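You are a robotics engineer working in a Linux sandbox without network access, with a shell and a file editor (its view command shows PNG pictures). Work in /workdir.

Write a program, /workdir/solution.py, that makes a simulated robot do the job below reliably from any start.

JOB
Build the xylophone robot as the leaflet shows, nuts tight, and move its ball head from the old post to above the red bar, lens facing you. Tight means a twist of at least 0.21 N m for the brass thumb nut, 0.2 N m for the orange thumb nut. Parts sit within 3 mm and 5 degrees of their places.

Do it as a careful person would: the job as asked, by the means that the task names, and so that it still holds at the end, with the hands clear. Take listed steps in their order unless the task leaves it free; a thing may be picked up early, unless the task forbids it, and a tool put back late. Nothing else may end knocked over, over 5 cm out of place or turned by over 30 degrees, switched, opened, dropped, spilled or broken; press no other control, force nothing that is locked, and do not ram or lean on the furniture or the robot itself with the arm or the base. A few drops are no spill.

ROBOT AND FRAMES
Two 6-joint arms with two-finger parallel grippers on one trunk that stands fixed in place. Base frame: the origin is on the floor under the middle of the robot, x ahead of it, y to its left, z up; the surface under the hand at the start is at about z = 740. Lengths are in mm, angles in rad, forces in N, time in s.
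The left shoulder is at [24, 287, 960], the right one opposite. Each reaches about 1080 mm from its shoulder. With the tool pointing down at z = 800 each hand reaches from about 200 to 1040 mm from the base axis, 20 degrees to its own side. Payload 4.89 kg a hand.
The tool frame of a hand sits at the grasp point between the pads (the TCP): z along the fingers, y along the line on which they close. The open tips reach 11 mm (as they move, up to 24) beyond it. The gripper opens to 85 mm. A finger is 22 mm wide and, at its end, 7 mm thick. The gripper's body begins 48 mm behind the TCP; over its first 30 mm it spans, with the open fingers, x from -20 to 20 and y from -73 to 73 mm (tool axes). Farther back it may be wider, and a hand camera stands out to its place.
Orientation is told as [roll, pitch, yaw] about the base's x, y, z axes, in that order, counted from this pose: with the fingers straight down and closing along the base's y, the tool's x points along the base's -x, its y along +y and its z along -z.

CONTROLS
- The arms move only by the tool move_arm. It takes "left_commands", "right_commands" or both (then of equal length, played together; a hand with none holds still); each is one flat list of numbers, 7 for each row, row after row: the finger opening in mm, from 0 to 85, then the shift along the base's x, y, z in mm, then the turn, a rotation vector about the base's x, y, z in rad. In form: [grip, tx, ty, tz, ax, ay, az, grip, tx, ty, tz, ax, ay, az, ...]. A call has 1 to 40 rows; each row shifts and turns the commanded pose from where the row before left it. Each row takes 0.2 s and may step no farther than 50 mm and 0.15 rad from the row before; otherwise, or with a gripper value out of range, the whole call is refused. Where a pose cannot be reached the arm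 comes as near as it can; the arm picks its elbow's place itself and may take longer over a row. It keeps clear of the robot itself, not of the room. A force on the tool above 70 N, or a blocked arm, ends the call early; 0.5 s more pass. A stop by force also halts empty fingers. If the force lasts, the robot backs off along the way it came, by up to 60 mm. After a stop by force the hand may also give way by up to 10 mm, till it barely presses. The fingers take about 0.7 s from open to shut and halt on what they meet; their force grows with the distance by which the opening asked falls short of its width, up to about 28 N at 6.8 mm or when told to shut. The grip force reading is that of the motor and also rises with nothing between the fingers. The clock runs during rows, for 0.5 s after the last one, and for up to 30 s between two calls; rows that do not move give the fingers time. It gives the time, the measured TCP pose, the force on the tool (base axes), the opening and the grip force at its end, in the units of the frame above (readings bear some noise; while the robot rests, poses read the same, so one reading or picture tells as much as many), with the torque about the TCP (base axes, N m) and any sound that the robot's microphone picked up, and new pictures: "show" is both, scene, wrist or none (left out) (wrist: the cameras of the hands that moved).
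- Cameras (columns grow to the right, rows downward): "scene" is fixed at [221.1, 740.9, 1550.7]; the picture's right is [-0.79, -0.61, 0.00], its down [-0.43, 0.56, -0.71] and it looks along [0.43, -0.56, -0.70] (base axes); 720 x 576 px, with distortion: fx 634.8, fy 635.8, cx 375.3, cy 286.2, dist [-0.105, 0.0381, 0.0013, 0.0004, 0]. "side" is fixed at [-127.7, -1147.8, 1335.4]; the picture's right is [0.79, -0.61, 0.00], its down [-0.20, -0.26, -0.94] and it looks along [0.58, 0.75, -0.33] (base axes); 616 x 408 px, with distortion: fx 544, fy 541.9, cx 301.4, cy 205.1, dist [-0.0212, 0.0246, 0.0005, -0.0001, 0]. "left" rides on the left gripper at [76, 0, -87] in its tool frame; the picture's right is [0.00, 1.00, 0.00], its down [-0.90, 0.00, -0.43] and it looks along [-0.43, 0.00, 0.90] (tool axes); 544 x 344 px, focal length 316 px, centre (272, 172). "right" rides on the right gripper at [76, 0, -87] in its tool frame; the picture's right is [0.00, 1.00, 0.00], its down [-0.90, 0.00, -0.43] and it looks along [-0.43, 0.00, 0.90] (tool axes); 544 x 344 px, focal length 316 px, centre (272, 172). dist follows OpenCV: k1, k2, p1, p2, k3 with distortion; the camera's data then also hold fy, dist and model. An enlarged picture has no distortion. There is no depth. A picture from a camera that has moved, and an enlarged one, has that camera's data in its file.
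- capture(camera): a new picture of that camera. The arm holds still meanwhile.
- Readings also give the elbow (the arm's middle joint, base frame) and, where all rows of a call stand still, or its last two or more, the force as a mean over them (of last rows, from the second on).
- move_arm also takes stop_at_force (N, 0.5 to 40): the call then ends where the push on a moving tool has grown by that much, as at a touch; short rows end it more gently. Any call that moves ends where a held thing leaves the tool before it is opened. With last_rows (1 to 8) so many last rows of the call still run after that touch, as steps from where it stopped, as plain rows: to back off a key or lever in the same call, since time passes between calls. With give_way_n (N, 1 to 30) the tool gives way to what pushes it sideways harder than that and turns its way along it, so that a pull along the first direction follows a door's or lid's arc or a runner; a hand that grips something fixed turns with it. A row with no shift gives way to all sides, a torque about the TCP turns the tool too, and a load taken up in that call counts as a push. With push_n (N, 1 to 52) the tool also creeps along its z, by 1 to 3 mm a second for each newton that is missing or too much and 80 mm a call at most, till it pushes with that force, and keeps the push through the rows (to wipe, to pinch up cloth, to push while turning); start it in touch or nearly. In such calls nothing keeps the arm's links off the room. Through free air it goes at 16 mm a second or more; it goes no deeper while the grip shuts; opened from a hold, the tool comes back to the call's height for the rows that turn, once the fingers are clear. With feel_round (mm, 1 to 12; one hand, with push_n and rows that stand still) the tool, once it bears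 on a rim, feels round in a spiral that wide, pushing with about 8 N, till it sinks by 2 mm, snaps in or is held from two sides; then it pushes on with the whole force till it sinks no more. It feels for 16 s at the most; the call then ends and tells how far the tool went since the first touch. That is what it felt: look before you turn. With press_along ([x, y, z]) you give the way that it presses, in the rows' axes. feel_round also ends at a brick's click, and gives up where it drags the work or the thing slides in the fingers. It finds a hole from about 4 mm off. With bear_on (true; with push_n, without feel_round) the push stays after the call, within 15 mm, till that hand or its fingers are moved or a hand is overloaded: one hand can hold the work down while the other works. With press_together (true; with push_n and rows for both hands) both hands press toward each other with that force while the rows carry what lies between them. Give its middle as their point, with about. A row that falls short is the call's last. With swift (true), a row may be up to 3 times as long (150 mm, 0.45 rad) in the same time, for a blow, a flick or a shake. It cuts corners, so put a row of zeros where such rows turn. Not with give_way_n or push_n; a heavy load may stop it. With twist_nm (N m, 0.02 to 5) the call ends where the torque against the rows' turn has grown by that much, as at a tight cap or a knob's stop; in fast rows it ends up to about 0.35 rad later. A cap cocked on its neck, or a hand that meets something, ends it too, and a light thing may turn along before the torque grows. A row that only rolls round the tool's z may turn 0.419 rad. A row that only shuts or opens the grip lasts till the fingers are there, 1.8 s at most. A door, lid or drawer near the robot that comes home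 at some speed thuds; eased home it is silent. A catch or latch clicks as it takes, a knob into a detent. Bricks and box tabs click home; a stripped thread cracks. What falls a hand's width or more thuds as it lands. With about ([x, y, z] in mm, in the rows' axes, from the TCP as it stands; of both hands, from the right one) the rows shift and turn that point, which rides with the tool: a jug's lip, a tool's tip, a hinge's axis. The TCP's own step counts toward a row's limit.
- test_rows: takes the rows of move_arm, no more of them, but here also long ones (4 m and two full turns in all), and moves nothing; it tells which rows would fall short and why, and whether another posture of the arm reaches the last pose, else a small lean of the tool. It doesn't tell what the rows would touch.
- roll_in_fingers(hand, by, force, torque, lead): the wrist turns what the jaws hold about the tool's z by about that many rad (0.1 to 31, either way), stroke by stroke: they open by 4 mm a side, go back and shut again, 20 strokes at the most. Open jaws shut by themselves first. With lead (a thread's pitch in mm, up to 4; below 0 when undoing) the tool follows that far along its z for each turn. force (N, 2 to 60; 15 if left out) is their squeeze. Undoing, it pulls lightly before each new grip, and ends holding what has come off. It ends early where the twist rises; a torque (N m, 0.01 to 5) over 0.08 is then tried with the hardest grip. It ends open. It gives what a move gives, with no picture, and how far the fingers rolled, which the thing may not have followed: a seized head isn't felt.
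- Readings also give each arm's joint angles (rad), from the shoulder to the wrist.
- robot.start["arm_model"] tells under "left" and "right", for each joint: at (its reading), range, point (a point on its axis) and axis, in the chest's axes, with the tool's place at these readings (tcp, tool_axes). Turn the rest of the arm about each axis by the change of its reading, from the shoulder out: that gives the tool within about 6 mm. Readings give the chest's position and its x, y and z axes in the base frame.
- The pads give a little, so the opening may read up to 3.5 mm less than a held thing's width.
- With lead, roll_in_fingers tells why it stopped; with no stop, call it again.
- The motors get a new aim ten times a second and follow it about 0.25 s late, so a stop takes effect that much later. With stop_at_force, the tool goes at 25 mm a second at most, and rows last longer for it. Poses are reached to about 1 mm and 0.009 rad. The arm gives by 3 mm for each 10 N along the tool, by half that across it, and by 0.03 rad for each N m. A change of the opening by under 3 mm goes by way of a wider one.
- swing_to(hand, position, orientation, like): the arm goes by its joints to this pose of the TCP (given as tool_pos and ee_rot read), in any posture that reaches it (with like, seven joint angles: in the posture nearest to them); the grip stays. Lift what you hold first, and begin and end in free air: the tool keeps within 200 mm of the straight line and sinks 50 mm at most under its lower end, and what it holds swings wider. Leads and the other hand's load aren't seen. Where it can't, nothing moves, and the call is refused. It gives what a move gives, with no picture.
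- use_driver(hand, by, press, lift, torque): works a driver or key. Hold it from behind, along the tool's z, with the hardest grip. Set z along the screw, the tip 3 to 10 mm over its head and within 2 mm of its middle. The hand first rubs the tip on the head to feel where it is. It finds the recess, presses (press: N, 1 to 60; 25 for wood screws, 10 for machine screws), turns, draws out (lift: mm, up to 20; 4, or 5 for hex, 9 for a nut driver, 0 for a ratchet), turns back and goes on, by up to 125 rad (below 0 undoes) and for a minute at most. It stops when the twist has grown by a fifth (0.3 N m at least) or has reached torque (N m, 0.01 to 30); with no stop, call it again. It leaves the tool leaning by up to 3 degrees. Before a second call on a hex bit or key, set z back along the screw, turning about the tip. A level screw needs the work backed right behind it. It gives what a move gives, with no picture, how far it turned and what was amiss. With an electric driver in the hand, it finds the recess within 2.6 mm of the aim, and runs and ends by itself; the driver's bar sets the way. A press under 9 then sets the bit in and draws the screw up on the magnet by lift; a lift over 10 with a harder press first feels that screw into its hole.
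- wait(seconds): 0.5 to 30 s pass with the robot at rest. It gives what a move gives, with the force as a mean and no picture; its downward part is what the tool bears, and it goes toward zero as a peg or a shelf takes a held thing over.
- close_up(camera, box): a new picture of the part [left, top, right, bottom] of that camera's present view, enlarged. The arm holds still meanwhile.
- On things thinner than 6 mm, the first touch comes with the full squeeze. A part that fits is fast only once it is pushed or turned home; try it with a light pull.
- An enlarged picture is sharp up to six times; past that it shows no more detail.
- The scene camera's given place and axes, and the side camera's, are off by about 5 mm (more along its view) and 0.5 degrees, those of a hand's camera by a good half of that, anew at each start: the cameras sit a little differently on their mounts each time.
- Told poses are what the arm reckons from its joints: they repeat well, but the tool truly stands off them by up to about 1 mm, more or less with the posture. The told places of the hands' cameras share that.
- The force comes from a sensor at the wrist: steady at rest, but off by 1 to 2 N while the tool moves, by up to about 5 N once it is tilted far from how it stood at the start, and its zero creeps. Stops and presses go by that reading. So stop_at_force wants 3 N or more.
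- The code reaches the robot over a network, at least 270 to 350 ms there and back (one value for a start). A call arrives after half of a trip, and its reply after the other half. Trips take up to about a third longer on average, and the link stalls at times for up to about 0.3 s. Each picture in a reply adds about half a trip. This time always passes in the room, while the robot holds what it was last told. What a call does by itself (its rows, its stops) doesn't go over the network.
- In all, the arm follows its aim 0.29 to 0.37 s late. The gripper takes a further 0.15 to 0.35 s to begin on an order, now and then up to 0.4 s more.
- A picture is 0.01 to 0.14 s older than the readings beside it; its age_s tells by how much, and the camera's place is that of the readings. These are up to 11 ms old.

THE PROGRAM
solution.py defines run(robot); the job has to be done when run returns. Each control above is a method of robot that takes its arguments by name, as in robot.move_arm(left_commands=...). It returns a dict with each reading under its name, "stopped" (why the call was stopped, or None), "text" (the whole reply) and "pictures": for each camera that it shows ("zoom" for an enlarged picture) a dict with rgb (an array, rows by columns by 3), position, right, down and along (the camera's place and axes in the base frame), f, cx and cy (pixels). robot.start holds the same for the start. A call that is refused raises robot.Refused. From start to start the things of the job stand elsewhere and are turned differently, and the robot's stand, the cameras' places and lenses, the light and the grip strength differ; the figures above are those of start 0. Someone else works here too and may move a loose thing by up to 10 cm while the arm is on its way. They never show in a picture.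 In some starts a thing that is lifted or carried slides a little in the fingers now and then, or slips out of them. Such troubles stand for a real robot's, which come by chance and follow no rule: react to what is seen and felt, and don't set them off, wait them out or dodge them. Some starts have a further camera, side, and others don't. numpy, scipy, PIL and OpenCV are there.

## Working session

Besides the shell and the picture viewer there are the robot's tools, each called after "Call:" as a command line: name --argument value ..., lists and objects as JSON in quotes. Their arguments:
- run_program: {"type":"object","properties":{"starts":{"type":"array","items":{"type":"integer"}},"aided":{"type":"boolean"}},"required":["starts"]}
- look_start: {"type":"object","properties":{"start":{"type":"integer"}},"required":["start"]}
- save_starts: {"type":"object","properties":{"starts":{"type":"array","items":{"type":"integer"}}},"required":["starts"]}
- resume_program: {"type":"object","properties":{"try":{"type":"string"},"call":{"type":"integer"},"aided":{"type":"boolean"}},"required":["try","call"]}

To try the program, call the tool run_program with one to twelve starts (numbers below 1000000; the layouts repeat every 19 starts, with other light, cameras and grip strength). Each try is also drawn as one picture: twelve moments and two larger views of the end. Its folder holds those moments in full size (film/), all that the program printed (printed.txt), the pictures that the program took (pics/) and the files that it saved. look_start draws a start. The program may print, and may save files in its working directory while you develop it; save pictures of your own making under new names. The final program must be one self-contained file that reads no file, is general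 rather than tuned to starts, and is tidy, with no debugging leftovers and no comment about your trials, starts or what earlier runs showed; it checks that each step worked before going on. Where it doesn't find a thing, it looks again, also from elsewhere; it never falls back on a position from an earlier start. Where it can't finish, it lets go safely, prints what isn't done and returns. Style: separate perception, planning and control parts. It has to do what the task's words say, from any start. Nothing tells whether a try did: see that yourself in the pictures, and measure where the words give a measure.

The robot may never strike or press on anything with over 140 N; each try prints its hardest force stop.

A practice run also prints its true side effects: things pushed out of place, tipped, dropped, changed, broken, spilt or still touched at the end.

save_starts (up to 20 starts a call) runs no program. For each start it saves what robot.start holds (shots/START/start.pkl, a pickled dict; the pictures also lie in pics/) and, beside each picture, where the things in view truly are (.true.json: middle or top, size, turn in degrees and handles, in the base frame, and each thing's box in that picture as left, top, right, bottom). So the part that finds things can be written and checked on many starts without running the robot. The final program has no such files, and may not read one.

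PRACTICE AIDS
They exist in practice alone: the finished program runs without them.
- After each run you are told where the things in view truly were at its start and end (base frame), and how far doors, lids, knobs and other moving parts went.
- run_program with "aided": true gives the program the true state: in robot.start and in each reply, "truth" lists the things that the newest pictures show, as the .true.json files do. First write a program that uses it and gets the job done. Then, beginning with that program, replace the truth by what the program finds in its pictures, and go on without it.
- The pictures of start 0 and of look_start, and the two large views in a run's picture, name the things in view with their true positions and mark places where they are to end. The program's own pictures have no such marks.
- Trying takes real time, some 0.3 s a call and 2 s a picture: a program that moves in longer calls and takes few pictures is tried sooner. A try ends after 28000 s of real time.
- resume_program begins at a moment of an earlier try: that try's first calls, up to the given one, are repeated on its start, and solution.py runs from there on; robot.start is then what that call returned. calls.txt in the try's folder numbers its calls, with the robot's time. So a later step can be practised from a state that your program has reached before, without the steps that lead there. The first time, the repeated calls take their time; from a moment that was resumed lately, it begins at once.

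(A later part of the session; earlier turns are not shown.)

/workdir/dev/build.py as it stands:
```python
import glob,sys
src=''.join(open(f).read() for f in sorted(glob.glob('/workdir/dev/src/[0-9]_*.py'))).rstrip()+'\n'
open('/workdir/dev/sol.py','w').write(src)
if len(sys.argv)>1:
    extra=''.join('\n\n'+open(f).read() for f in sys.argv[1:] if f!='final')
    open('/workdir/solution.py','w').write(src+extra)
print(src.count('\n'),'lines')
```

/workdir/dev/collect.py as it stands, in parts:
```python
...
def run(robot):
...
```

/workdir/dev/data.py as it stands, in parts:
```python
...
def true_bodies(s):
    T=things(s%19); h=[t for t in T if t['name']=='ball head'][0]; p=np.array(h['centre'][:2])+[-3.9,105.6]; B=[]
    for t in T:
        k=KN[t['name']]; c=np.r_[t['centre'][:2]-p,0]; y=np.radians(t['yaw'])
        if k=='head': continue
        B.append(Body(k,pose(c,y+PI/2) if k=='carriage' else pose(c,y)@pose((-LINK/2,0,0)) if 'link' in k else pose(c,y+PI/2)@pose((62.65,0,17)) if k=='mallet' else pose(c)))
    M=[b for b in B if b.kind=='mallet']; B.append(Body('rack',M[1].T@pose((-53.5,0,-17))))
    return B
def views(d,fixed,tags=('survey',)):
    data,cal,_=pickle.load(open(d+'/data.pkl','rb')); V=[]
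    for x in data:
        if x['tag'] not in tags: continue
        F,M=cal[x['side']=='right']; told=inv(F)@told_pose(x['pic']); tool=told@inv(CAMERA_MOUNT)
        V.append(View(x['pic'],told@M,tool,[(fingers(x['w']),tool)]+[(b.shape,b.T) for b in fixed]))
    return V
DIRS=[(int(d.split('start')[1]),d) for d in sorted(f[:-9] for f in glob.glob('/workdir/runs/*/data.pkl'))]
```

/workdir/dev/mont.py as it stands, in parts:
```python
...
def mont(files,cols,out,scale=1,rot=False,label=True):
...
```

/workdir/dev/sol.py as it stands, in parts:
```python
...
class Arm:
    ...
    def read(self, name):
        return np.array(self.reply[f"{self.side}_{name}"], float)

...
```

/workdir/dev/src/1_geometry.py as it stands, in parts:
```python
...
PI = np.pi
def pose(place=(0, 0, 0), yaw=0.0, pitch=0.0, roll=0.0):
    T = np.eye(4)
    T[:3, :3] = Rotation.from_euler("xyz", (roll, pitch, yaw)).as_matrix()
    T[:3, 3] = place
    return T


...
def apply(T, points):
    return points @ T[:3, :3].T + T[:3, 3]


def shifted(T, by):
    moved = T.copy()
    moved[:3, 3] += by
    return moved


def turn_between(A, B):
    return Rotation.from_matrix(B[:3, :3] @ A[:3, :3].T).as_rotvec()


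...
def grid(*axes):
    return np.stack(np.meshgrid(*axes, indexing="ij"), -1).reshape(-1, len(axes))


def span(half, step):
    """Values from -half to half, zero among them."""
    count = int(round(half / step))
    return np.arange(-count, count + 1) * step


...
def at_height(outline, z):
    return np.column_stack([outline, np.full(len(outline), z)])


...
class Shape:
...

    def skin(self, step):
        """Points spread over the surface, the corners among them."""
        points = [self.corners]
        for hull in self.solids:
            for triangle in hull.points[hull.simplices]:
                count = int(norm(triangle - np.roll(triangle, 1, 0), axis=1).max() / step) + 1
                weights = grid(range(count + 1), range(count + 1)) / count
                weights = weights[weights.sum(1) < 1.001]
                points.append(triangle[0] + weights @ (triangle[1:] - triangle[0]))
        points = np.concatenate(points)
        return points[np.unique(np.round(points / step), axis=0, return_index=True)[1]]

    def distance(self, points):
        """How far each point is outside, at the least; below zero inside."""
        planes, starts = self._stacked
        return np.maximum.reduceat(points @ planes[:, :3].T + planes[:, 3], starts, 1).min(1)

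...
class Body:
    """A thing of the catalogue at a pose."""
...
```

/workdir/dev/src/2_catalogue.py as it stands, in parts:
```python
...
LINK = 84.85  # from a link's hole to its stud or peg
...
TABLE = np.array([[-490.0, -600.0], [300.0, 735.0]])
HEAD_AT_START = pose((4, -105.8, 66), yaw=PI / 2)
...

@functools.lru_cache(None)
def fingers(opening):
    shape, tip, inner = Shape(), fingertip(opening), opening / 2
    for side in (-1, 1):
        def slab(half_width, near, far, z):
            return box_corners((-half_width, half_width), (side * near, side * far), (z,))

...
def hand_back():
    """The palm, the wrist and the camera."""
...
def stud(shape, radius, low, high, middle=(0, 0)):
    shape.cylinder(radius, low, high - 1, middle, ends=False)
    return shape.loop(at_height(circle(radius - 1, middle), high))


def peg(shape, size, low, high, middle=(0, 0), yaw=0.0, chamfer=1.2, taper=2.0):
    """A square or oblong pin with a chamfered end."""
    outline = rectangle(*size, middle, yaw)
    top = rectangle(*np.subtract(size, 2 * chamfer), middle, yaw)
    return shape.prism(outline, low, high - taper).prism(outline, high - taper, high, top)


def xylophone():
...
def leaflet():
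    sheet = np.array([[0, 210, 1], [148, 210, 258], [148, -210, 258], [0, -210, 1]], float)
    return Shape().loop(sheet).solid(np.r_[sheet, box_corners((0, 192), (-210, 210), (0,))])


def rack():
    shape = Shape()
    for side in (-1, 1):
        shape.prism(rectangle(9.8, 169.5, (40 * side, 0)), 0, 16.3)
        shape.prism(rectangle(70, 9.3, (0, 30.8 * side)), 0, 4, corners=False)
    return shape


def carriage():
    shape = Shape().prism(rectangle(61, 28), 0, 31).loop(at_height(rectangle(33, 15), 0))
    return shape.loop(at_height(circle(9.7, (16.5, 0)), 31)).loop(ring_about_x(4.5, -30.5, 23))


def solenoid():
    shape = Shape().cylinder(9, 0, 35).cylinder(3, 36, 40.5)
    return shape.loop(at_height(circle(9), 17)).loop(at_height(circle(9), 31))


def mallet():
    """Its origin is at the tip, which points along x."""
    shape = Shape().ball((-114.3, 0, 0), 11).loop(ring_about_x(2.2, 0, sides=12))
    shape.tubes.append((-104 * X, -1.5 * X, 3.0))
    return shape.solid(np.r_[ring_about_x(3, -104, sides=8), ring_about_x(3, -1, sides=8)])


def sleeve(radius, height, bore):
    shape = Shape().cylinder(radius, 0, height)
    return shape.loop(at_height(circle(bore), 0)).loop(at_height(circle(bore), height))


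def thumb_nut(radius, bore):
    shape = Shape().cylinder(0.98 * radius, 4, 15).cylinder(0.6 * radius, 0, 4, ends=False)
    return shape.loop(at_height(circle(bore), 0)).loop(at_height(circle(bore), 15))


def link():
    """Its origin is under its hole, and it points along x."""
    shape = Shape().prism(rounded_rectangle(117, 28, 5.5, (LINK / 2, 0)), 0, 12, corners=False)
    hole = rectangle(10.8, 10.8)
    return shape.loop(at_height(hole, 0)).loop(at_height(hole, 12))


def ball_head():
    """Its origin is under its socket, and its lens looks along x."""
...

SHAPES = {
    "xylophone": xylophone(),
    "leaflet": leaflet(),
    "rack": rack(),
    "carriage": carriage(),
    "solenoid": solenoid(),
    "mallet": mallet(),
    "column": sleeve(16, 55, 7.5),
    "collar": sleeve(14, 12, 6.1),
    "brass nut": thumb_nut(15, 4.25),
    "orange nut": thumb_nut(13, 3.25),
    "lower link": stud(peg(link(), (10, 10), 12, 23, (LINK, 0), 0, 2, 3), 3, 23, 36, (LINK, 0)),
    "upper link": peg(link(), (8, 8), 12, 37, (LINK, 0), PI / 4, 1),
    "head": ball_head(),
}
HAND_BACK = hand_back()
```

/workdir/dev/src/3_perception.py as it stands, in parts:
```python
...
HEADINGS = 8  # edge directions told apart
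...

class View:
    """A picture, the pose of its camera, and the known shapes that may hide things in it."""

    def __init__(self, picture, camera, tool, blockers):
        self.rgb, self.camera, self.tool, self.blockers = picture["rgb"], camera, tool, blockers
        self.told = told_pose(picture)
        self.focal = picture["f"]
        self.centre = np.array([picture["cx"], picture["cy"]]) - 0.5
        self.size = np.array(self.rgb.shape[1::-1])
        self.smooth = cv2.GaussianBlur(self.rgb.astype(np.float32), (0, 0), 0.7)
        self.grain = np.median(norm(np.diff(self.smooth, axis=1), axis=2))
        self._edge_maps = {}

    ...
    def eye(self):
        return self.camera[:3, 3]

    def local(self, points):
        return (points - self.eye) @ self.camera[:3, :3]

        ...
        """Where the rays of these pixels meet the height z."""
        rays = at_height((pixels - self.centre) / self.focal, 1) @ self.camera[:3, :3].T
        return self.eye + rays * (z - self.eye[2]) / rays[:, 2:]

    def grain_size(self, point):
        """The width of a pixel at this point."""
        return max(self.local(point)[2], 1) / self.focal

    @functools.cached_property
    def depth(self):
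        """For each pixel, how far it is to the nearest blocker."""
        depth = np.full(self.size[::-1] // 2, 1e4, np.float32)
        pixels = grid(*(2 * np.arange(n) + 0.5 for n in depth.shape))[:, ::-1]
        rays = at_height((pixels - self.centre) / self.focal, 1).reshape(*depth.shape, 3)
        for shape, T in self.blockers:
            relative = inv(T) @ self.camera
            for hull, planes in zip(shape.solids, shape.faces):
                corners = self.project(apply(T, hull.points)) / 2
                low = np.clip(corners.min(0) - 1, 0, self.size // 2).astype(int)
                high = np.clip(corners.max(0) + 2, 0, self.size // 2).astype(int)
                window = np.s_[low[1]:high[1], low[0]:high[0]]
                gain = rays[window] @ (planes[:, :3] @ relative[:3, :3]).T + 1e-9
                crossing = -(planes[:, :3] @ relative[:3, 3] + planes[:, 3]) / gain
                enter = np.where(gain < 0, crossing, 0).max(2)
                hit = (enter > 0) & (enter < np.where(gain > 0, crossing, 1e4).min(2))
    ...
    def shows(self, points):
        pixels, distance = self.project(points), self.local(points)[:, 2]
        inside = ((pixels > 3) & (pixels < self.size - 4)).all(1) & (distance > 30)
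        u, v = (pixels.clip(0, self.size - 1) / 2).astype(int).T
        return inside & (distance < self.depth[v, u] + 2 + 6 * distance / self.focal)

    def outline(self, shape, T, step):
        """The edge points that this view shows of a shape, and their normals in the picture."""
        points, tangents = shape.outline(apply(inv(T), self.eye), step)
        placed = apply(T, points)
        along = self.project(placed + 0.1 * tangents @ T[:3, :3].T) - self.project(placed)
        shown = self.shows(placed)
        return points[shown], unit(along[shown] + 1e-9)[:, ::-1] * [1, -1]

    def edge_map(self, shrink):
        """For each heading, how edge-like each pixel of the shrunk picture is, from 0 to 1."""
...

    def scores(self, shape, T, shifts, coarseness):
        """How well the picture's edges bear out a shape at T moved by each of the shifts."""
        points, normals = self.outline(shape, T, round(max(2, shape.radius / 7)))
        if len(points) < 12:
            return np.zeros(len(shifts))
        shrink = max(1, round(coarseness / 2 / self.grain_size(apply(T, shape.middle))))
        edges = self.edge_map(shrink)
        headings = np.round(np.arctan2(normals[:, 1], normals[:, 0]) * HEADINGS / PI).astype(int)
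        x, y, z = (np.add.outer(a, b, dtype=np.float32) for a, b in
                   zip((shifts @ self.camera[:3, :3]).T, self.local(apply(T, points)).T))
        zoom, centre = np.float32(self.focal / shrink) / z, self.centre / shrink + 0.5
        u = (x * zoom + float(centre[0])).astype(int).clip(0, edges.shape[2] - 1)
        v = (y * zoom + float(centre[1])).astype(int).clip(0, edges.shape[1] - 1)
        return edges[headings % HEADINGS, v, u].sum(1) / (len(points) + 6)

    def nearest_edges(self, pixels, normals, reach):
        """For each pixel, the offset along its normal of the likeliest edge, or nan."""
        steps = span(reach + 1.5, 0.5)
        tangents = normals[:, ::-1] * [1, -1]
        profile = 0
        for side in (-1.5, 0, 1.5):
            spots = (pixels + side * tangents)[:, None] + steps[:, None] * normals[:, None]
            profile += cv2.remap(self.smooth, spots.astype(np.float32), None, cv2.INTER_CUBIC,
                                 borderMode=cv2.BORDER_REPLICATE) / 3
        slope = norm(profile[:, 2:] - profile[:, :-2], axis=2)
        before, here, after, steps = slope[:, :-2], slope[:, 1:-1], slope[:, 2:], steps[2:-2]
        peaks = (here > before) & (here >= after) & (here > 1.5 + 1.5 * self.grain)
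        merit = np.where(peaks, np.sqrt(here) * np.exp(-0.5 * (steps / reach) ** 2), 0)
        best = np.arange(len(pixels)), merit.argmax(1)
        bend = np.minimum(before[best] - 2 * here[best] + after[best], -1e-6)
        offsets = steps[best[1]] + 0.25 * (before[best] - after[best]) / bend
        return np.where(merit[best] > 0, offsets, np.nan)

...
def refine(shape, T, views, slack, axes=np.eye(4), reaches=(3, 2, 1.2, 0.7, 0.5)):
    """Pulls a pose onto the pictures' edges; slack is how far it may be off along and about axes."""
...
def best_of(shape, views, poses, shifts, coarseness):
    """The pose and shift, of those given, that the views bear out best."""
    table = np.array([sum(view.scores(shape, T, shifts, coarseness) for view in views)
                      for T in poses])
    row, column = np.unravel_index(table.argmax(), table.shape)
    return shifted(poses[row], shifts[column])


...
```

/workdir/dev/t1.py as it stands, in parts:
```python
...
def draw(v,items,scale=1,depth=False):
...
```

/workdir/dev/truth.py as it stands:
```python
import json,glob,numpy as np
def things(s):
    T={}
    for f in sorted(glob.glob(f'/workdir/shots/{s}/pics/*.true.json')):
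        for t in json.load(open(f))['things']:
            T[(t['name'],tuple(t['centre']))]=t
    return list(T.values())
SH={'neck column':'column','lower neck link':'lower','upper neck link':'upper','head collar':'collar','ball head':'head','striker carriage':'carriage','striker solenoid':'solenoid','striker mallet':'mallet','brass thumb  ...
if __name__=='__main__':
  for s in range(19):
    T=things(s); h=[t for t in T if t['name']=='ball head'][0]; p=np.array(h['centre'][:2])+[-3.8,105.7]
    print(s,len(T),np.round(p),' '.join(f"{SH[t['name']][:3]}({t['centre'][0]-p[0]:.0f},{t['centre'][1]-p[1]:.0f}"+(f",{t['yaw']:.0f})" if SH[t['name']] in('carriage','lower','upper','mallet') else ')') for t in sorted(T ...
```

```bash
cd /workdir; python3 - <<'E'
s=open('dev/src/1_geometry.py').read()
s=s.replace('''    def skin(self, step):''','''    @functools.cached_property
    def core(self):
        """A few dozen points inside, some way from the surface."""
        half = np.ptp(self.corners, axis=0) / 2
        points = self.middle + grid(*(span(h, h / 8) for h in half))
        points = points[self.distance(points) < -1.9]
        return points[np.random.default_rng(0).permutation(len(points))[:30]]

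    def skin(self, step):''')
open('dev/src/1_geometry.py','w').write(s)

s=open('dev/src/2_catalogue.py').read()
a=s.index('SHAPES = {')
s=s[:a]+'''SHAPES = {
    "xylophone": xylophone(),
    "leaflet": leaflet(),
    "rack": rack(),
    "carriage": carriage(),
    "solenoid": solenoid(),
    "mallet": mallet(),
    "column": sleeve(16, 55, 7.5),
    "collar": sleeve(14, 12, 6.1),
    "brass nut": thumb_nut(15, 4.25),
    "orange nut": thumb_nut(13, 3.25),
    "lower link": stud(peg(link(), (10, 10), 12, 23, (LINK, 0), 0, 2, 3), 3, 23, 36, (LINK, 0)),
    "upper link": peg(link(), (8, 8), 12, 37, (LINK, 0), PI / 4, 1),
    "head": ball_head(),
}
HAND_BACK = hand_back()

# The logarithms of red / green, blue / green and green, each less the table's: middle, spread.
COLOURS = {
    "pale": ((0.16, -0.16, 0.6), (0.09, 0.12, 0.85)),
    "dark": ((0.16, -0.10, -1.1), (0.11, 0.12, 0.95)),
    "copper": ((0.5, -0.25, -1.0), (0.35, 0.35, 0.9)),
    "wood": ((0.26, -0.42, 0.3), (0.14, 0.21, 0.7)),
    "violet": ((0.1, 0.25, -0.6), (0.12, 0.2, 0.7)),
    "brass": ((0.36, -1.25, 0.0), (0.16, 0.6, 0.8)),
    "orange": ((0.62, -0.85, 0.0), (0.25, 0.42, 0.8)),
    "teal": ((-0.5, -0.05, 0.0), (0.33, 0.12, 0.9)),
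}
# count: how many the kit has; repeats: how often it looks the same in a turn about z (0: round)
Kind = namedtuple("Kind", "count colours repeats")
KIT = {
    "rack": Kind(1, ["dark"], 2),
    "carriage": Kind(3, ["pale"], 1),
    "solenoid": Kind(3, ["dark", "copper"], 0),
    "mallet": Kind(3, ["wood", "violet"], 1),
    "column": Kind(1, ["pale"], 0),
    "collar": Kind(1, ["dark"], 0),
    "brass nut": Kind(1, ["brass"], 0),
    "orange nut": Kind(1, ["orange"], 0),
    "lower link": Kind(1, ["pale"], 1),
    "upper link": Kind(1, ["teal"], 1),
    "head": Kind(1, ["pale", "dark"], 1),
}


'''
open('dev/src/2_catalogue.py','w').write(s)

s=open('dev/src/3_perception.py').read()
s=s.replace("self._edge_maps = {}","self._edge_maps, self._paint_maps = {}, {}")
a=s.index('    def scores(self'); b=s.index('    def nearest_edges')
s=s[:a]+'''    def pixels_of(self, points, shifts, shrink=1):
        """Rows and columns, in the shrunk picture, of the points moved by each of the shifts."""
        x, y, z = (np.add.outer(a, b, dtype=np.float32) for a, b in
                   zip((shifts @ self.camera[:3, :3]).T, self.local(points).T))
        zoom, centre = np.float32(self.focal / shrink) / z, self.centre / shrink + 0.5
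        last = (self.size - 1) // shrink
        return ((y * zoom + float(centre[1])).astype(int).clip(0, last[1]),
                (x * zoom + float(centre[0])).astype(int).clip(0, last[0]))

    def scores(self, shape, T, shifts, coarseness):
        """How well the picture's edges bear out a shape at T moved by each of the shifts."""
        points, normals = self.outline(shape, T, round(max(2, shape.radius / 10)))
        if len(points) < 12:
            return np.zeros(len(shifts))
        shrink = max(1, round(coarseness / 2 / self.grain_size(apply(T, shape.middle))))
        headings = np.round(np.arctan2(normals[:, 1], normals[:, 0]) * HEADINGS / PI).astype(int)
        rows, columns = self.pixels_of(apply(T, points), shifts, shrink)
        return self.edge_map(shrink)[headings % HEADINGS, rows, columns].sum(1) / (len(points) + 6)

    @functools.cached_property
    def tint(self):
        """Each pixel's colour against the table's, in the terms of COLOURS."""
        red, green, blue = np.log(self.smooth + 8).transpose(2, 0, 1)
        tint = np.dstack([red - green, blue - green, green])
        table = table_points(8)
        table = table[self.shows(table)]
        samples = tint[self.pixels_of(table, np.zeros((1, 3)))][0] if len(table) > 20 else tint[::8]
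        samples = samples.reshape(-1, 3)
        bluest = samples[samples[:, 1] - samples[:, 0] >= np.median(samples[:, 1] - samples[:, 0])]
        return tint - np.median(bluest, axis=0)

    def paint(self, kind):
        """How well each pixel's colour suits a kind of part, from 0 to 1."""
        if kind not in self._paint_maps:
            misses = [np.square(np.square((self.tint - np.float32(middle)) / np.float32(spread)))
                      for middle, spread in map(COLOURS.get, KIT[kind].colours)]
            self._paint_maps[kind] = np.exp(-np.sum(misses, axis=3).min(0))
        return self._paint_maps[kind]

    def colour_scores(self, kind, T, shifts):
        share = self.paint(kind)[self.pixels_of(apply(T, SHAPES[kind].core), shifts)].mean(1)
        return np.minimum(1, share / 0.5)

'''+s[b:]
s=s.replace('''class View:''','''@functools.lru_cache(None)
def table_points(step):
    return at_height(grid(*(np.arange(low, high, step) for low, high in TABLE.T)), 0)


class View:''')
open('dev/src/3_perception.py','w').write(s)
E
cat > dev/src/4_search.py <<'E'
ON_TABLE = (3, 3, 0, 0, 0, 0.1)  # slack of a thing whose height and lean are known


def headings_of(kind, rest):
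    """A resting pose turned every way about z, in steps that a picture can tell apart."""
    shape, repeats = SHAPES[kind], KIT[kind].repeats if abs(rest[2, 2]) > 0.9 else 1
    count = int(2 * PI * shape.radius / 5 / repeats) if repeats else 1
    centred = shifted(rest, -apply(rest, shape.middle) * [1, 1, 0])
    return [pose(yaw=2 * PI * k / count / max(1, repeats)) @ centred for k in range(count)]


def candidates(view, kind, rest, spots):
    """The likeliest poses, one for each patch of the spots, of a part that rests in this way."""
    shape, poses = SHAPES[kind], headings_of(kind, rest)
    middles = spots + apply(poses[0], shape.middle)
    to_paint = cv2.distanceTransform((view.paint(kind) < 0.5).astype(np.uint8), cv2.DIST_L2, 3)
    hollow = max(0, shape.distance(shape.middle[None])[0]) + 9
    near = to_paint[view.pixels_of(middles, np.zeros((1, 3)))][0] * view.local(middles)[:, 2]
    spots = spots[view.shows(middles + 10 * Z) & (near < hollow * view.focal)]
    patches = np.round(spots[:, :2] / 24) @ [1, 1000]
    best = {}
    for T in poses if len(spots) else []:
        colour = view.colour_scores(kind, T, spots)
        for patch in np.unique(patches[colour > 0.65]):
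            chosen = (patches == patch) & (colour > 0.65)
            middle = spots[chosen].mean(0)
            scores = view.scores(shape, shifted(T, middle), spots[chosen] - middle, 3)
            scores *= colour[chosen]
            if scores.max() > best.get(patch, (0.25,))[0]:
                best[patch] = scores.max(), shifted(T, spots[chosen][scores.argmax()])
    return list(best.values())


def merit(body, views):
    """How sure it is that the body is there, from the two views that tell most for it."""
    here = np.zeros((1, 3))
    votes = [view.scores(body.shape, body.T, here, 1)[0]
             * view.colour_scores(body.kind, body.T, here)[0] for view in views]
    return np.mean(sorted(votes)[-2:]) if votes else 0.0


def overlap(first, second):
    if norm(first.middle - second.middle) > first.shape.radius + second.shape.radius:
        return False
    return any(a.shape.distance(apply(inv(a.T) @ b.T, b.shape.core)).min() < -1
               for a, b in ((first, second), (second, first)))


def detect(views, rests, spots, known):
    """The things that the views show on the spots, the surest first, none within a known one.

    rests lists the ways in which they may lie, as pairs of a kind and a pose.
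    """
    found = []
    for kind, rest in rests:
        guesses = sorted((guess for view in views for guess in candidates(view, kind, rest, spots)),
                         key=lambda guess: -guess[0])
        tried = []
        for _, T in guesses:
            body = Body(kind, T)
            if len(tried) > 6 * KIT[kind].count + 4 or any(overlap(body, other) for other in known):
                continue
            if any(norm(apply(T, body.shape.core) - core, axis=1).mean() < 8 for core in tried):
                continue
            tried.append(apply(T, body.shape.core))
            seeing = [view for view in views if view.shows(tried[-1] + 10 * Z).mean() > 0.7]
            if seeing:
                body.T = refine(body.shape, T, seeing, ON_TABLE, reaches=(3, 2, 1)).T
                found.append((merit(body, seeing), body))
    bodies = []
    for sureness, body in sorted(found, key=lambda entry: -entry[0]):
        if sureness > 0.2 and not any(overlap(body, other) for other in bodies):
            body.sureness = sureness
            bodies.append(body)
    return bodies


def find_leaflet(views):
    shape = SHAPES["leaflet"]
    poses = [pose((x, y, 0), yaw) for x, y, yaw in grid((80, 140), span(120, 60) + 60, span(0.25, 0.02))]
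    T = best_of(shape, views, poses, grid(span(32, 4), span(32, 4), [0]), 5)
    return refine(shape, T, views, (6, 6, 0, 0, 0, 0.03), reaches=(6, 4, 2))


E
python3 dev/build.py; cat > dev/t2.py <<'E'
import sys; sys.path.insert(0,'dev')
from data import *
out=[]
for s,d in DIRS:
    if len(sys.argv)>1 and str(s) not in sys.argv[1:]: continue
    fixed=[Body('xylophone',np.eye(4),True),Body('head',HEAD_AT_START,True)]
    V=views(d,fixed); t=time.time(); L=find_leaflet([V[0],V[5]]); t1=time.time()-t
    out.append(draw(V[0],[(SHAPES['leaflet'],L.T)]))
    fixed.append(Body('leaflet',L.T,True)); V=views(d,fixed); t=time.time()
    rests=[(k,pose((0,0,17 if k=='mallet' else 0))) for k in KIT if k!='head']
    F=detect(V,rests,table_points(3),fixed); B=true_bodies(s); txt=[]; good=[]; used=set()
    for f in F:
        m=[b for b in B if b.kind==f.kind and norm(b.middle-f.middle)<6 and (KIT[f.kind].repeats!=1 or norm(turn_between(b.T,f.T))<0.15)]
        if m: good.append((round(f.sureness,2),f.kind,round(norm(m[0].middle-f.middle),1))); used.add(m[0])
        else: txt.append(f'FALSE {f.kind} {f.middle[:2].round()} {f.sureness:.2f}')
    print(s,f'{t1:.1f} {time.time()-t:.1f}s leaflet',L.T[:2,3].round(),round(L.T[1,0],2),round(L.support,2),'weakest',[(float(a),b) for a,b,_ in sorted(good)[:3]],'maxerr',max(g[2] for g in good),txt,'MISSED',[(b.kind,b.middle.round().tolist()) for b in B if b not in used],flush=True)
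mont(out,4,'/tmp/v.png',0.7)
E
python3 dev/t2.py
```

```text
1009 lines
0 0.3 69.5s leaflet [118.  64.] 0.0 0.84 weakest [(0.7099999785423279, 'carriage'), (0.7099999785423279, 'column'), (0.7099999785423279, 'solenoid')] maxerr 1.5 ['FALSE collar [ 34. 303.] 0.43', 'FALSE carriage [98. 60.] 0.33', 'FALSE collar [ 79. 204.] 0.33', 'FALSE solenoid [  89. -354.] 0.32', 'FALSE solenoid [83. 13.] 0.31', 'FALSE solenoid [-52. 378.] 0.29', 'FALSE solenoid [-49. 464.] 0.29', 'FALSE solenoid [-55. 318.] 0.29', 'FALSE solenoid [ 106. -346.] 0.28'] MISSED []
11 0.4 78.6s leaflet [123.  85.] 0.01 0.74 weakest [(0.6700000166893005, 'column'), (0.699999988079071, 'upper link'), (0.7200000286102295, 'carriage')] maxerr 2.0 ['FALSE solenoid [-42. 468.] 0.49', 'FALSE solenoid [  84. -172.] 0.33', 'FALSE solenoid [ 85. 216.] 0.30', 'FALSE collar [ 77. 305.] 0.28', 'FALSE solenoid [-52. 322.] 0.27', 'FALSE solenoid [ 26. 278.] 0.24'] MISSED []
14 0.4 76.3s leaflet [109.  86.] -0.06 0.81 weakest [(0.5799999833106995, 'column'), (0.6800000071525574, 'upper link'), (0.6899999976158142, 'collar')] maxerr 2.2 ['FALSE lower link [81. 23.] 0.37', 'FALSE mallet [-79. 368.] 0.34', 'FALSE solenoid [-46. 261.] 0.33', 'FALSE collar [ 39. 315.] 0.32', 'FALSE solenoid [ 86. 302.] 0.31', 'FALSE solenoid [-94. 455.] 0.30', 'FALSE solenoid [-92. 429.] 0.29'] MISSED []
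15 0.3 70.1s leaflet [ 90. -56.] 0.1 0.85 weakest [(0.6700000166893005, 'column'), (0.7200000286102295, 'carriage'), (0.7200000286102295, 'carriage')] maxerr 1.7 ['FALSE mallet [183. 183.] 0.49', 'FALSE mallet [155. 179.] 0.47', 'FALSE carriage [ 101. -236.] 0.36', 'FALSE column [ 59. 125.] 0.34', 'FALSE column [ 80. -30.] 0.32', 'FALSE collar [ 55. 309.] 0.32', 'FALSE carriage [ 83. -84.] 0.28', 'FALSE solenoid [-219.  413.] 0.27', 'FALSE solenoid [-129. -209.] 0.26', 'FALSE collar [-85. 309.] 0.24', 'FALSE column [78.  3.] 0.23'] MISSED []
17 0.4 81.6s leaflet [106.  52.] -0.07 0.8 weakest [(0.6800000071525574, 'carriage'), (0.7400000095367432, 'upper link'), (0.75, 'solenoid')] maxerr 1.4 ['FALSE collar [ 58. 212.] 0.36', 'FALSE solenoid [-194.  421.] 0.35', 'FALSE solenoid [  -4. -235.] 0.35', 'FALSE collar [221. 357.] 0.32', 'FALSE collar [106. 303.] 0.32', 'FALSE collar [  50. -291.] 0.26', 'FALSE carriage [84. 81.] 0.25', 'FALSE rack [-225.  364.] 0.21', 'FALSE carriage [ 75. -60.] 0.20'] MISSED []
3 0.4 72.4s leaflet [120.  51.] 0.01 0.69 weakest [(0.41999998688697815, 'brass nut'), (0.550000011920929, 'column'), (0.6000000238418579, 'lower link')] maxerr 1.9 ['FALSE solenoid [-109.  372.] 0.36', 'FALSE solenoid [-104.  434.] 0.34', 'FALSE carriage [98. 27.] 0.28', 'FALSE carriage [113. -38.] 0.27', 'FALSE solenoid [-115.  351.] 0.27', 'FALSE carriage [ 98. 107.] 0.26', 'FALSE solenoid [-198.  288.] 0.23'] MISSED []
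4 0.4 77.6s leaflet [99. 82.] 0.02 0.72 weakest [(0.7099999785423279, 'column'), (0.7300000190734863, 'solenoid'), (0.7300000190734863, 'upper link')] maxerr 1.8 ['FALSE collar [ -9. 452.] 0.30', 'FALSE solenoid [  88. -325.] 0.29', 'FALSE solenoid [ 104. -314.] 0.29', 'FALSE carriage [ 81. -47.] 0.27', 'FALSE carriage [ 77. 112.] 0.25', 'FALSE collar [  26. -183.] 0.25', 'FALSE collar [  53. -181.] 0.24'] MISSED []
Still running in the background as job /tmp/bash_jobs.1000/935fb3d985d4 (pid 2579).
```

```bash
cd /workdir; kill -- -$(cat /tmp/bash_jobs.1000/935fb3d985d4/pid); cat > /tmp/p.py <<'E'
import os; 
import sys,cProfile,pstats; sys.argv=['x','15']; sys.path.insert(0,'dev')
cProfile.run(open('dev/t2.py').read(),'/tmp/prof'); pstats.Stats('/tmp/prof').sort_stats('cumtime').print_stats(16)
E
python3 /tmp/p.py | tail -22 | cut -c1-150; cat > /tmp/q.py <<'E'
import sys; sys.path.insert(0,'dev')
from data import *
out=[]
for s,d in DIRS:
    if s not in (15,3,14): continue
    V=views(d,[Body('xylophone',np.eye(4),True),Body('head',HEAD_AT_START,True)]); L=find_leaflet([V[0],V[5]]); V=views(d,[Body('leaflet',L.T)])
    out+=[draw(V[i],[],depth=True) for i in (0,1,6)]
mont(out,3,'/tmp/v.png',1)
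E
python3 /tmp/q.py
```

```text
   Ordered by: cumulative time
   List reduced from 2646 to 16 due to restriction <16>

   ncalls  tottime  percall  cumtime  percall filename:lineno(function)
    519/1    0.007    0.000   72.600   72.600 {built-in method builtins.exec}
        1    0.013    0.013   71.181   71.181 /workdir/dev/sol.py:742(detect)
165383/12579    0.123    0.000   68.620    0.005 {built-in method builtins.sorted}
     1842    0.003    0.000   68.609    0.037 /workdir/dev/sol.py:749(<genexpr>)
       90    4.963    0.055   68.606    0.762 /workdir/dev/sol.py:705(candidates)
    84747    3.499    0.000   52.834    0.001 /workdir/dev/sol.py:536(scores)
    85609    2.540    0.000   39.766    0.000 /workdir/dev/sol.py:504(outline)
    85609    2.735    0.000   23.866    0.000 /workdir/dev/sol.py:202(outline)
    84526    2.899    0.000   10.594    0.000 /workdir/dev/sol.py:527(pixels_of)
    85609    5.858    0.000    9.936    0.000 /workdir/dev/sol.py:187(hides)
    86842    2.979    0.000    7.010    0.000 /workdir/dev/sol.py:498(shows)
     3055    2.000    0.001    6.201    0.002 /workdir/dev/sol.py:566(colour_scores)
    88687    1.672    0.000    5.131    0.000 /workdir/dev/sol.py:227(sample_segments)
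   261756    2.952    0.000    4.550    0.000 /workdir/dev/sol.py:465(project)
   900711    3.930    0.000    3.930    0.000 {method 'reduce' of 'numpy.ufunc' objects}
```

View /tmp/v.png

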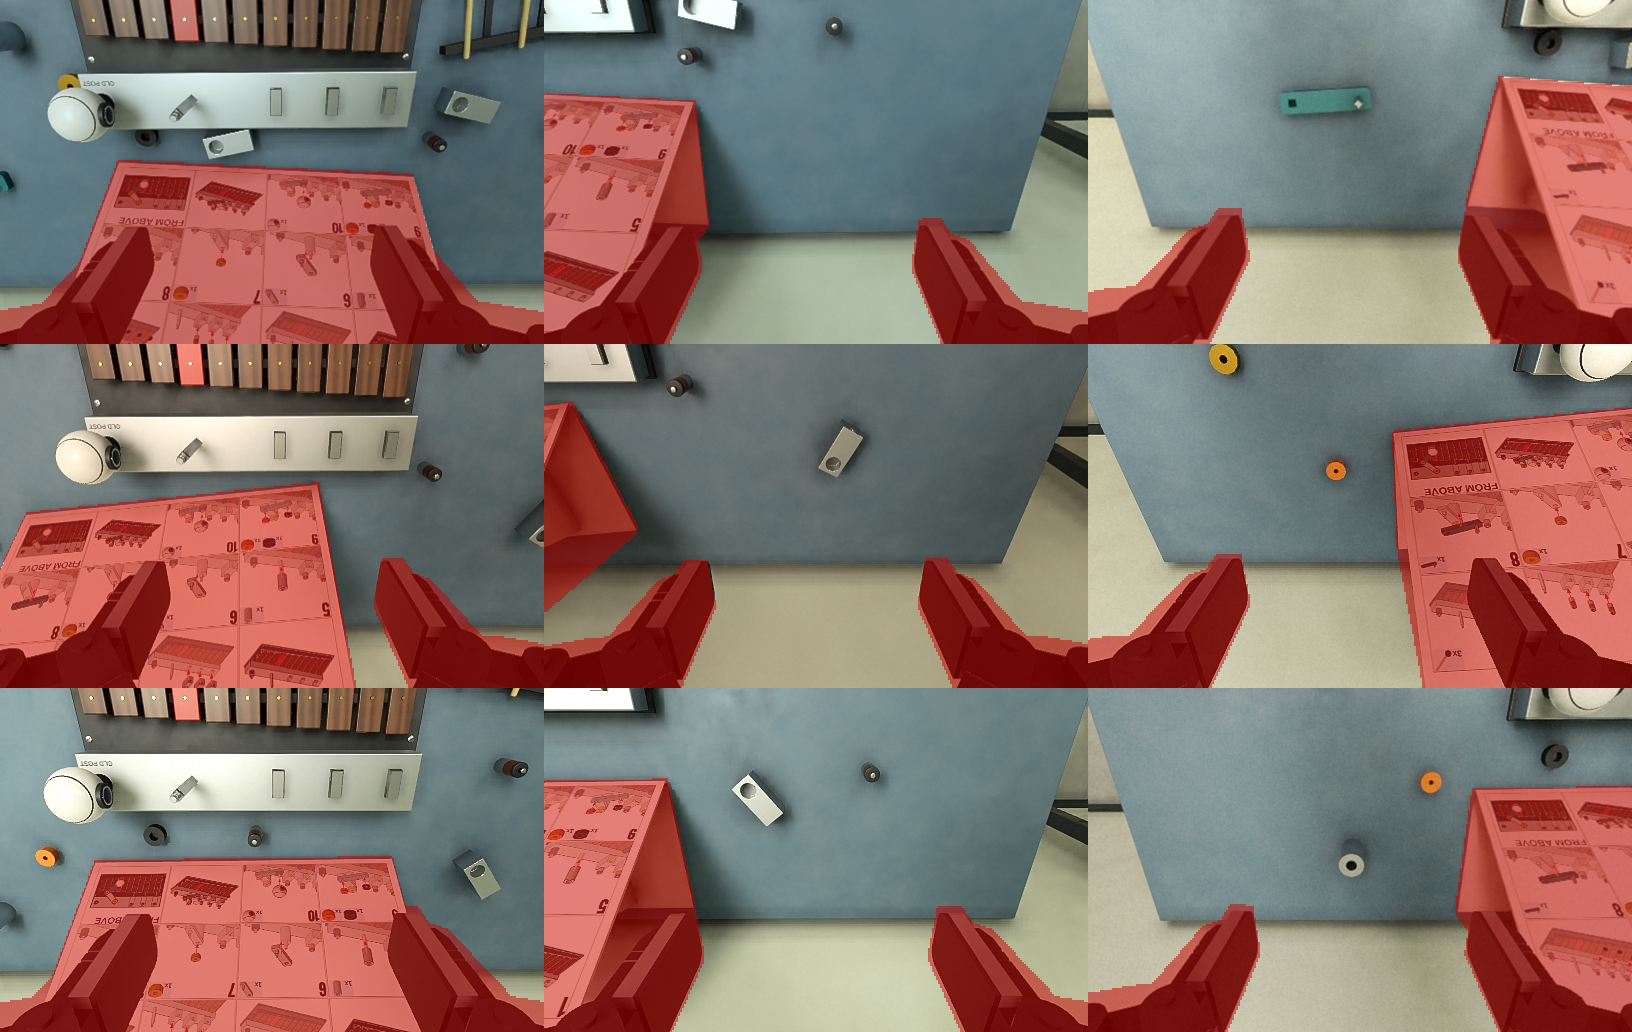

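```bash
cd /workdir; python3 - <<'E'
s=open('dev/src/3_perception.py').read()
a=s.index('    def colour_scores'); b=s.index('    def nearest_edges')
s=s[:a]+'''    def colour_shares(self, kind, T, shifts):
        """How much of a part at T, moved by each of the shifts, is seen in its own colour."""
        core = apply(T, SHAPES[kind].core)
        rows, columns = self.pixels_of(core, shifts)
        depth = np.add.outer(shifts @ self.camera[:3, 2], self.local(core)[:, 2])
        shown = self.depth[rows // 2, columns // 2] > depth - 8
        return (self.paint(kind)[rows, columns] * shown).sum(1) / shown.sum(1).clip(0.8 * len(core))

'''+s[b:]
open('dev/src/3_perception.py','w').write(s)
s=open('dev/src/4_search.py').read()
a=s.index('    patches = np.round'); b=s.index('def overlap')
s=s[:a]+'''    shares = np.array([view.colour_shares(kind, T, spots) for T in poses])
    patches = np.round(spots[:, :2] / 24) @ [1, 1000]
    found = []
    for patch in np.unique(patches[shares.max(0) > 0.4]):
        here, local = spots[patches == patch], shares[:, patches == patch]
        middle, best = here.mean(0), (0.3, None)
        for k in np.flatnonzero(local.max(1) > max(0.4, 0.8 * local.max())):
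            scores = view.scores(shape, shifted(poses[k], middle), here - middle, 3)
            scores *= np.minimum(1, local[k] / 0.55)
            if scores.max() > best[0]:
                best = scores.max(), shifted(poses[k], here[scores.argmax()])
        found += [best] if best[1] is not None else []
    return found


def merit(body, views):
    """How sure it is that the body is there, from the two views that tell most for it."""
    here = np.zeros((1, 3))
    votes = [view.scores(body.shape, body.T, here, 1)[0]
             * min(1, view.colour_shares(body.kind, body.T, here)[0] / 0.55) for view in views]
    return float(np.mean(sorted(votes)[-2:])) if votes else 0.0


'''+s[b:]
open('dev/src/4_search.py','w').write(s)
E
python3 dev/build.py; sed -i 's/else: txt.append/elif f.sureness>0.33: txt.append/' dev/t2.py; export OMP_NUM_THREADS=1 OPENBLAS_NUM_THREADS=1; (python3 dev/t2.py 0 3 4 5 6 > /tmp/a.txt &  python3 dev/t2.py 9 11 14 15 17 > /tmp/b.txt; wait); cat /tmp/a.txt /tmp/b.txt
```

```text
1014 lines
0 0.4 31.8s leaflet [118.  64.] 0.0 0.84 weakest [(0.71, 'carriage'), (0.71, 'column'), (0.71, 'rack')] maxerr 1.5 ['FALSE solenoid [ 29. 303.] 0.35', 'FALSE carriage [98. 27.] 0.35'] MISSED []
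3 0.4 26.2s leaflet [120.  51.] 0.01 0.69 weakest [(0.42, 'brass nut'), (0.52, 'column'), (0.58, 'lower link')] maxerr 1.9 ['FALSE mallet [-115.  373.] 0.46', 'FALSE solenoid [-100.  434.] 0.39', 'FALSE solenoid [-112.  373.] 0.34'] MISSED []
4 0.3 30.5s leaflet [99. 82.] 0.02 0.72 weakest [(0.68, 'column'), (0.73, 'solenoid'), (0.73, 'upper link')] maxerr 1.8 ['FALSE carriage [ 86. 242.] 0.39', 'FALSE solenoid [  91. -324.] 0.34'] MISSED []
5 0.4 30.9s leaflet [121.  28.] -0.01 0.82 weakest [(0.64, 'carriage'), (0.7, 'carriage'), (0.71, 'solenoid')] maxerr 2.1 ['FALSE rack [-152.  354.] 0.49', 'FALSE solenoid [-205.  431.] 0.35', 'FALSE solenoid [-124.  447.] 0.33'] MISSED []
6 0.4 30.6s leaflet [107.  85.] -0.02 0.7 weakest [(0.65, 'carriage'), (0.66, 'carriage'), (0.67, 'column')] maxerr 3.1 [] MISSED []
11 0.4 33.2s leaflet [123.  85.] 0.01 0.74 weakest [(0.62, 'column'), (0.7, 'upper link'), (0.72, 'carriage')] maxerr 2.0 ['FALSE solenoid [-42. 468.] 0.46', 'FALSE solenoid [ 44. 243.] 0.34', 'FALSE solenoid [-46. 404.] 0.33'] MISSED []
14 0.4 31.5s leaflet [109.  86.] -0.06 0.81 weakest [(0.56, 'column'), (0.68, 'upper link'), (0.69, 'collar')] maxerr 2.2 ['FALSE mallet [-80. 369.] 0.33'] MISSED []
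15 0.4 25.6s leaflet [ 90. -56.] 0.1 0.85 weakest [(0.64, 'column'), (0.72, 'carriage'), (0.72, 'carriage')] maxerr 1.7 ['FALSE mallet [142. 175.] 0.50', 'FALSE carriage [71. 31.] 0.41', 'FALSE carriage [ 101. -236.] 0.35', 'FALSE column [ 59. 125.] 0.34'] MISSED []
17 0.3 30.0s leaflet [106.  52.] -0.07 0.8 weakest [(0.68, 'carriage'), (0.73, 'solenoid'), (0.74, 'rack')] maxerr 1.4 ['FALSE mallet [-283.  300.] 0.40', 'FALSE solenoid [  -4. -235.] 0.34', 'FALSE carriage [98. 84.] 0.34'] MISSED []
9 0.4 28.4s leaflet [118.  65.] -0.0 0.8 weakest [(0.69, 'column'), (0.7, 'rack'), (0.7, 'solenoid')] maxerr 2.2 ['FALSE solenoid [  57. -127.] 0.38', 'FALSE solenoid [-117.  321.] 0.36', 'FALSE solenoid [-107.  344.] 0.35'] MISSED []
```

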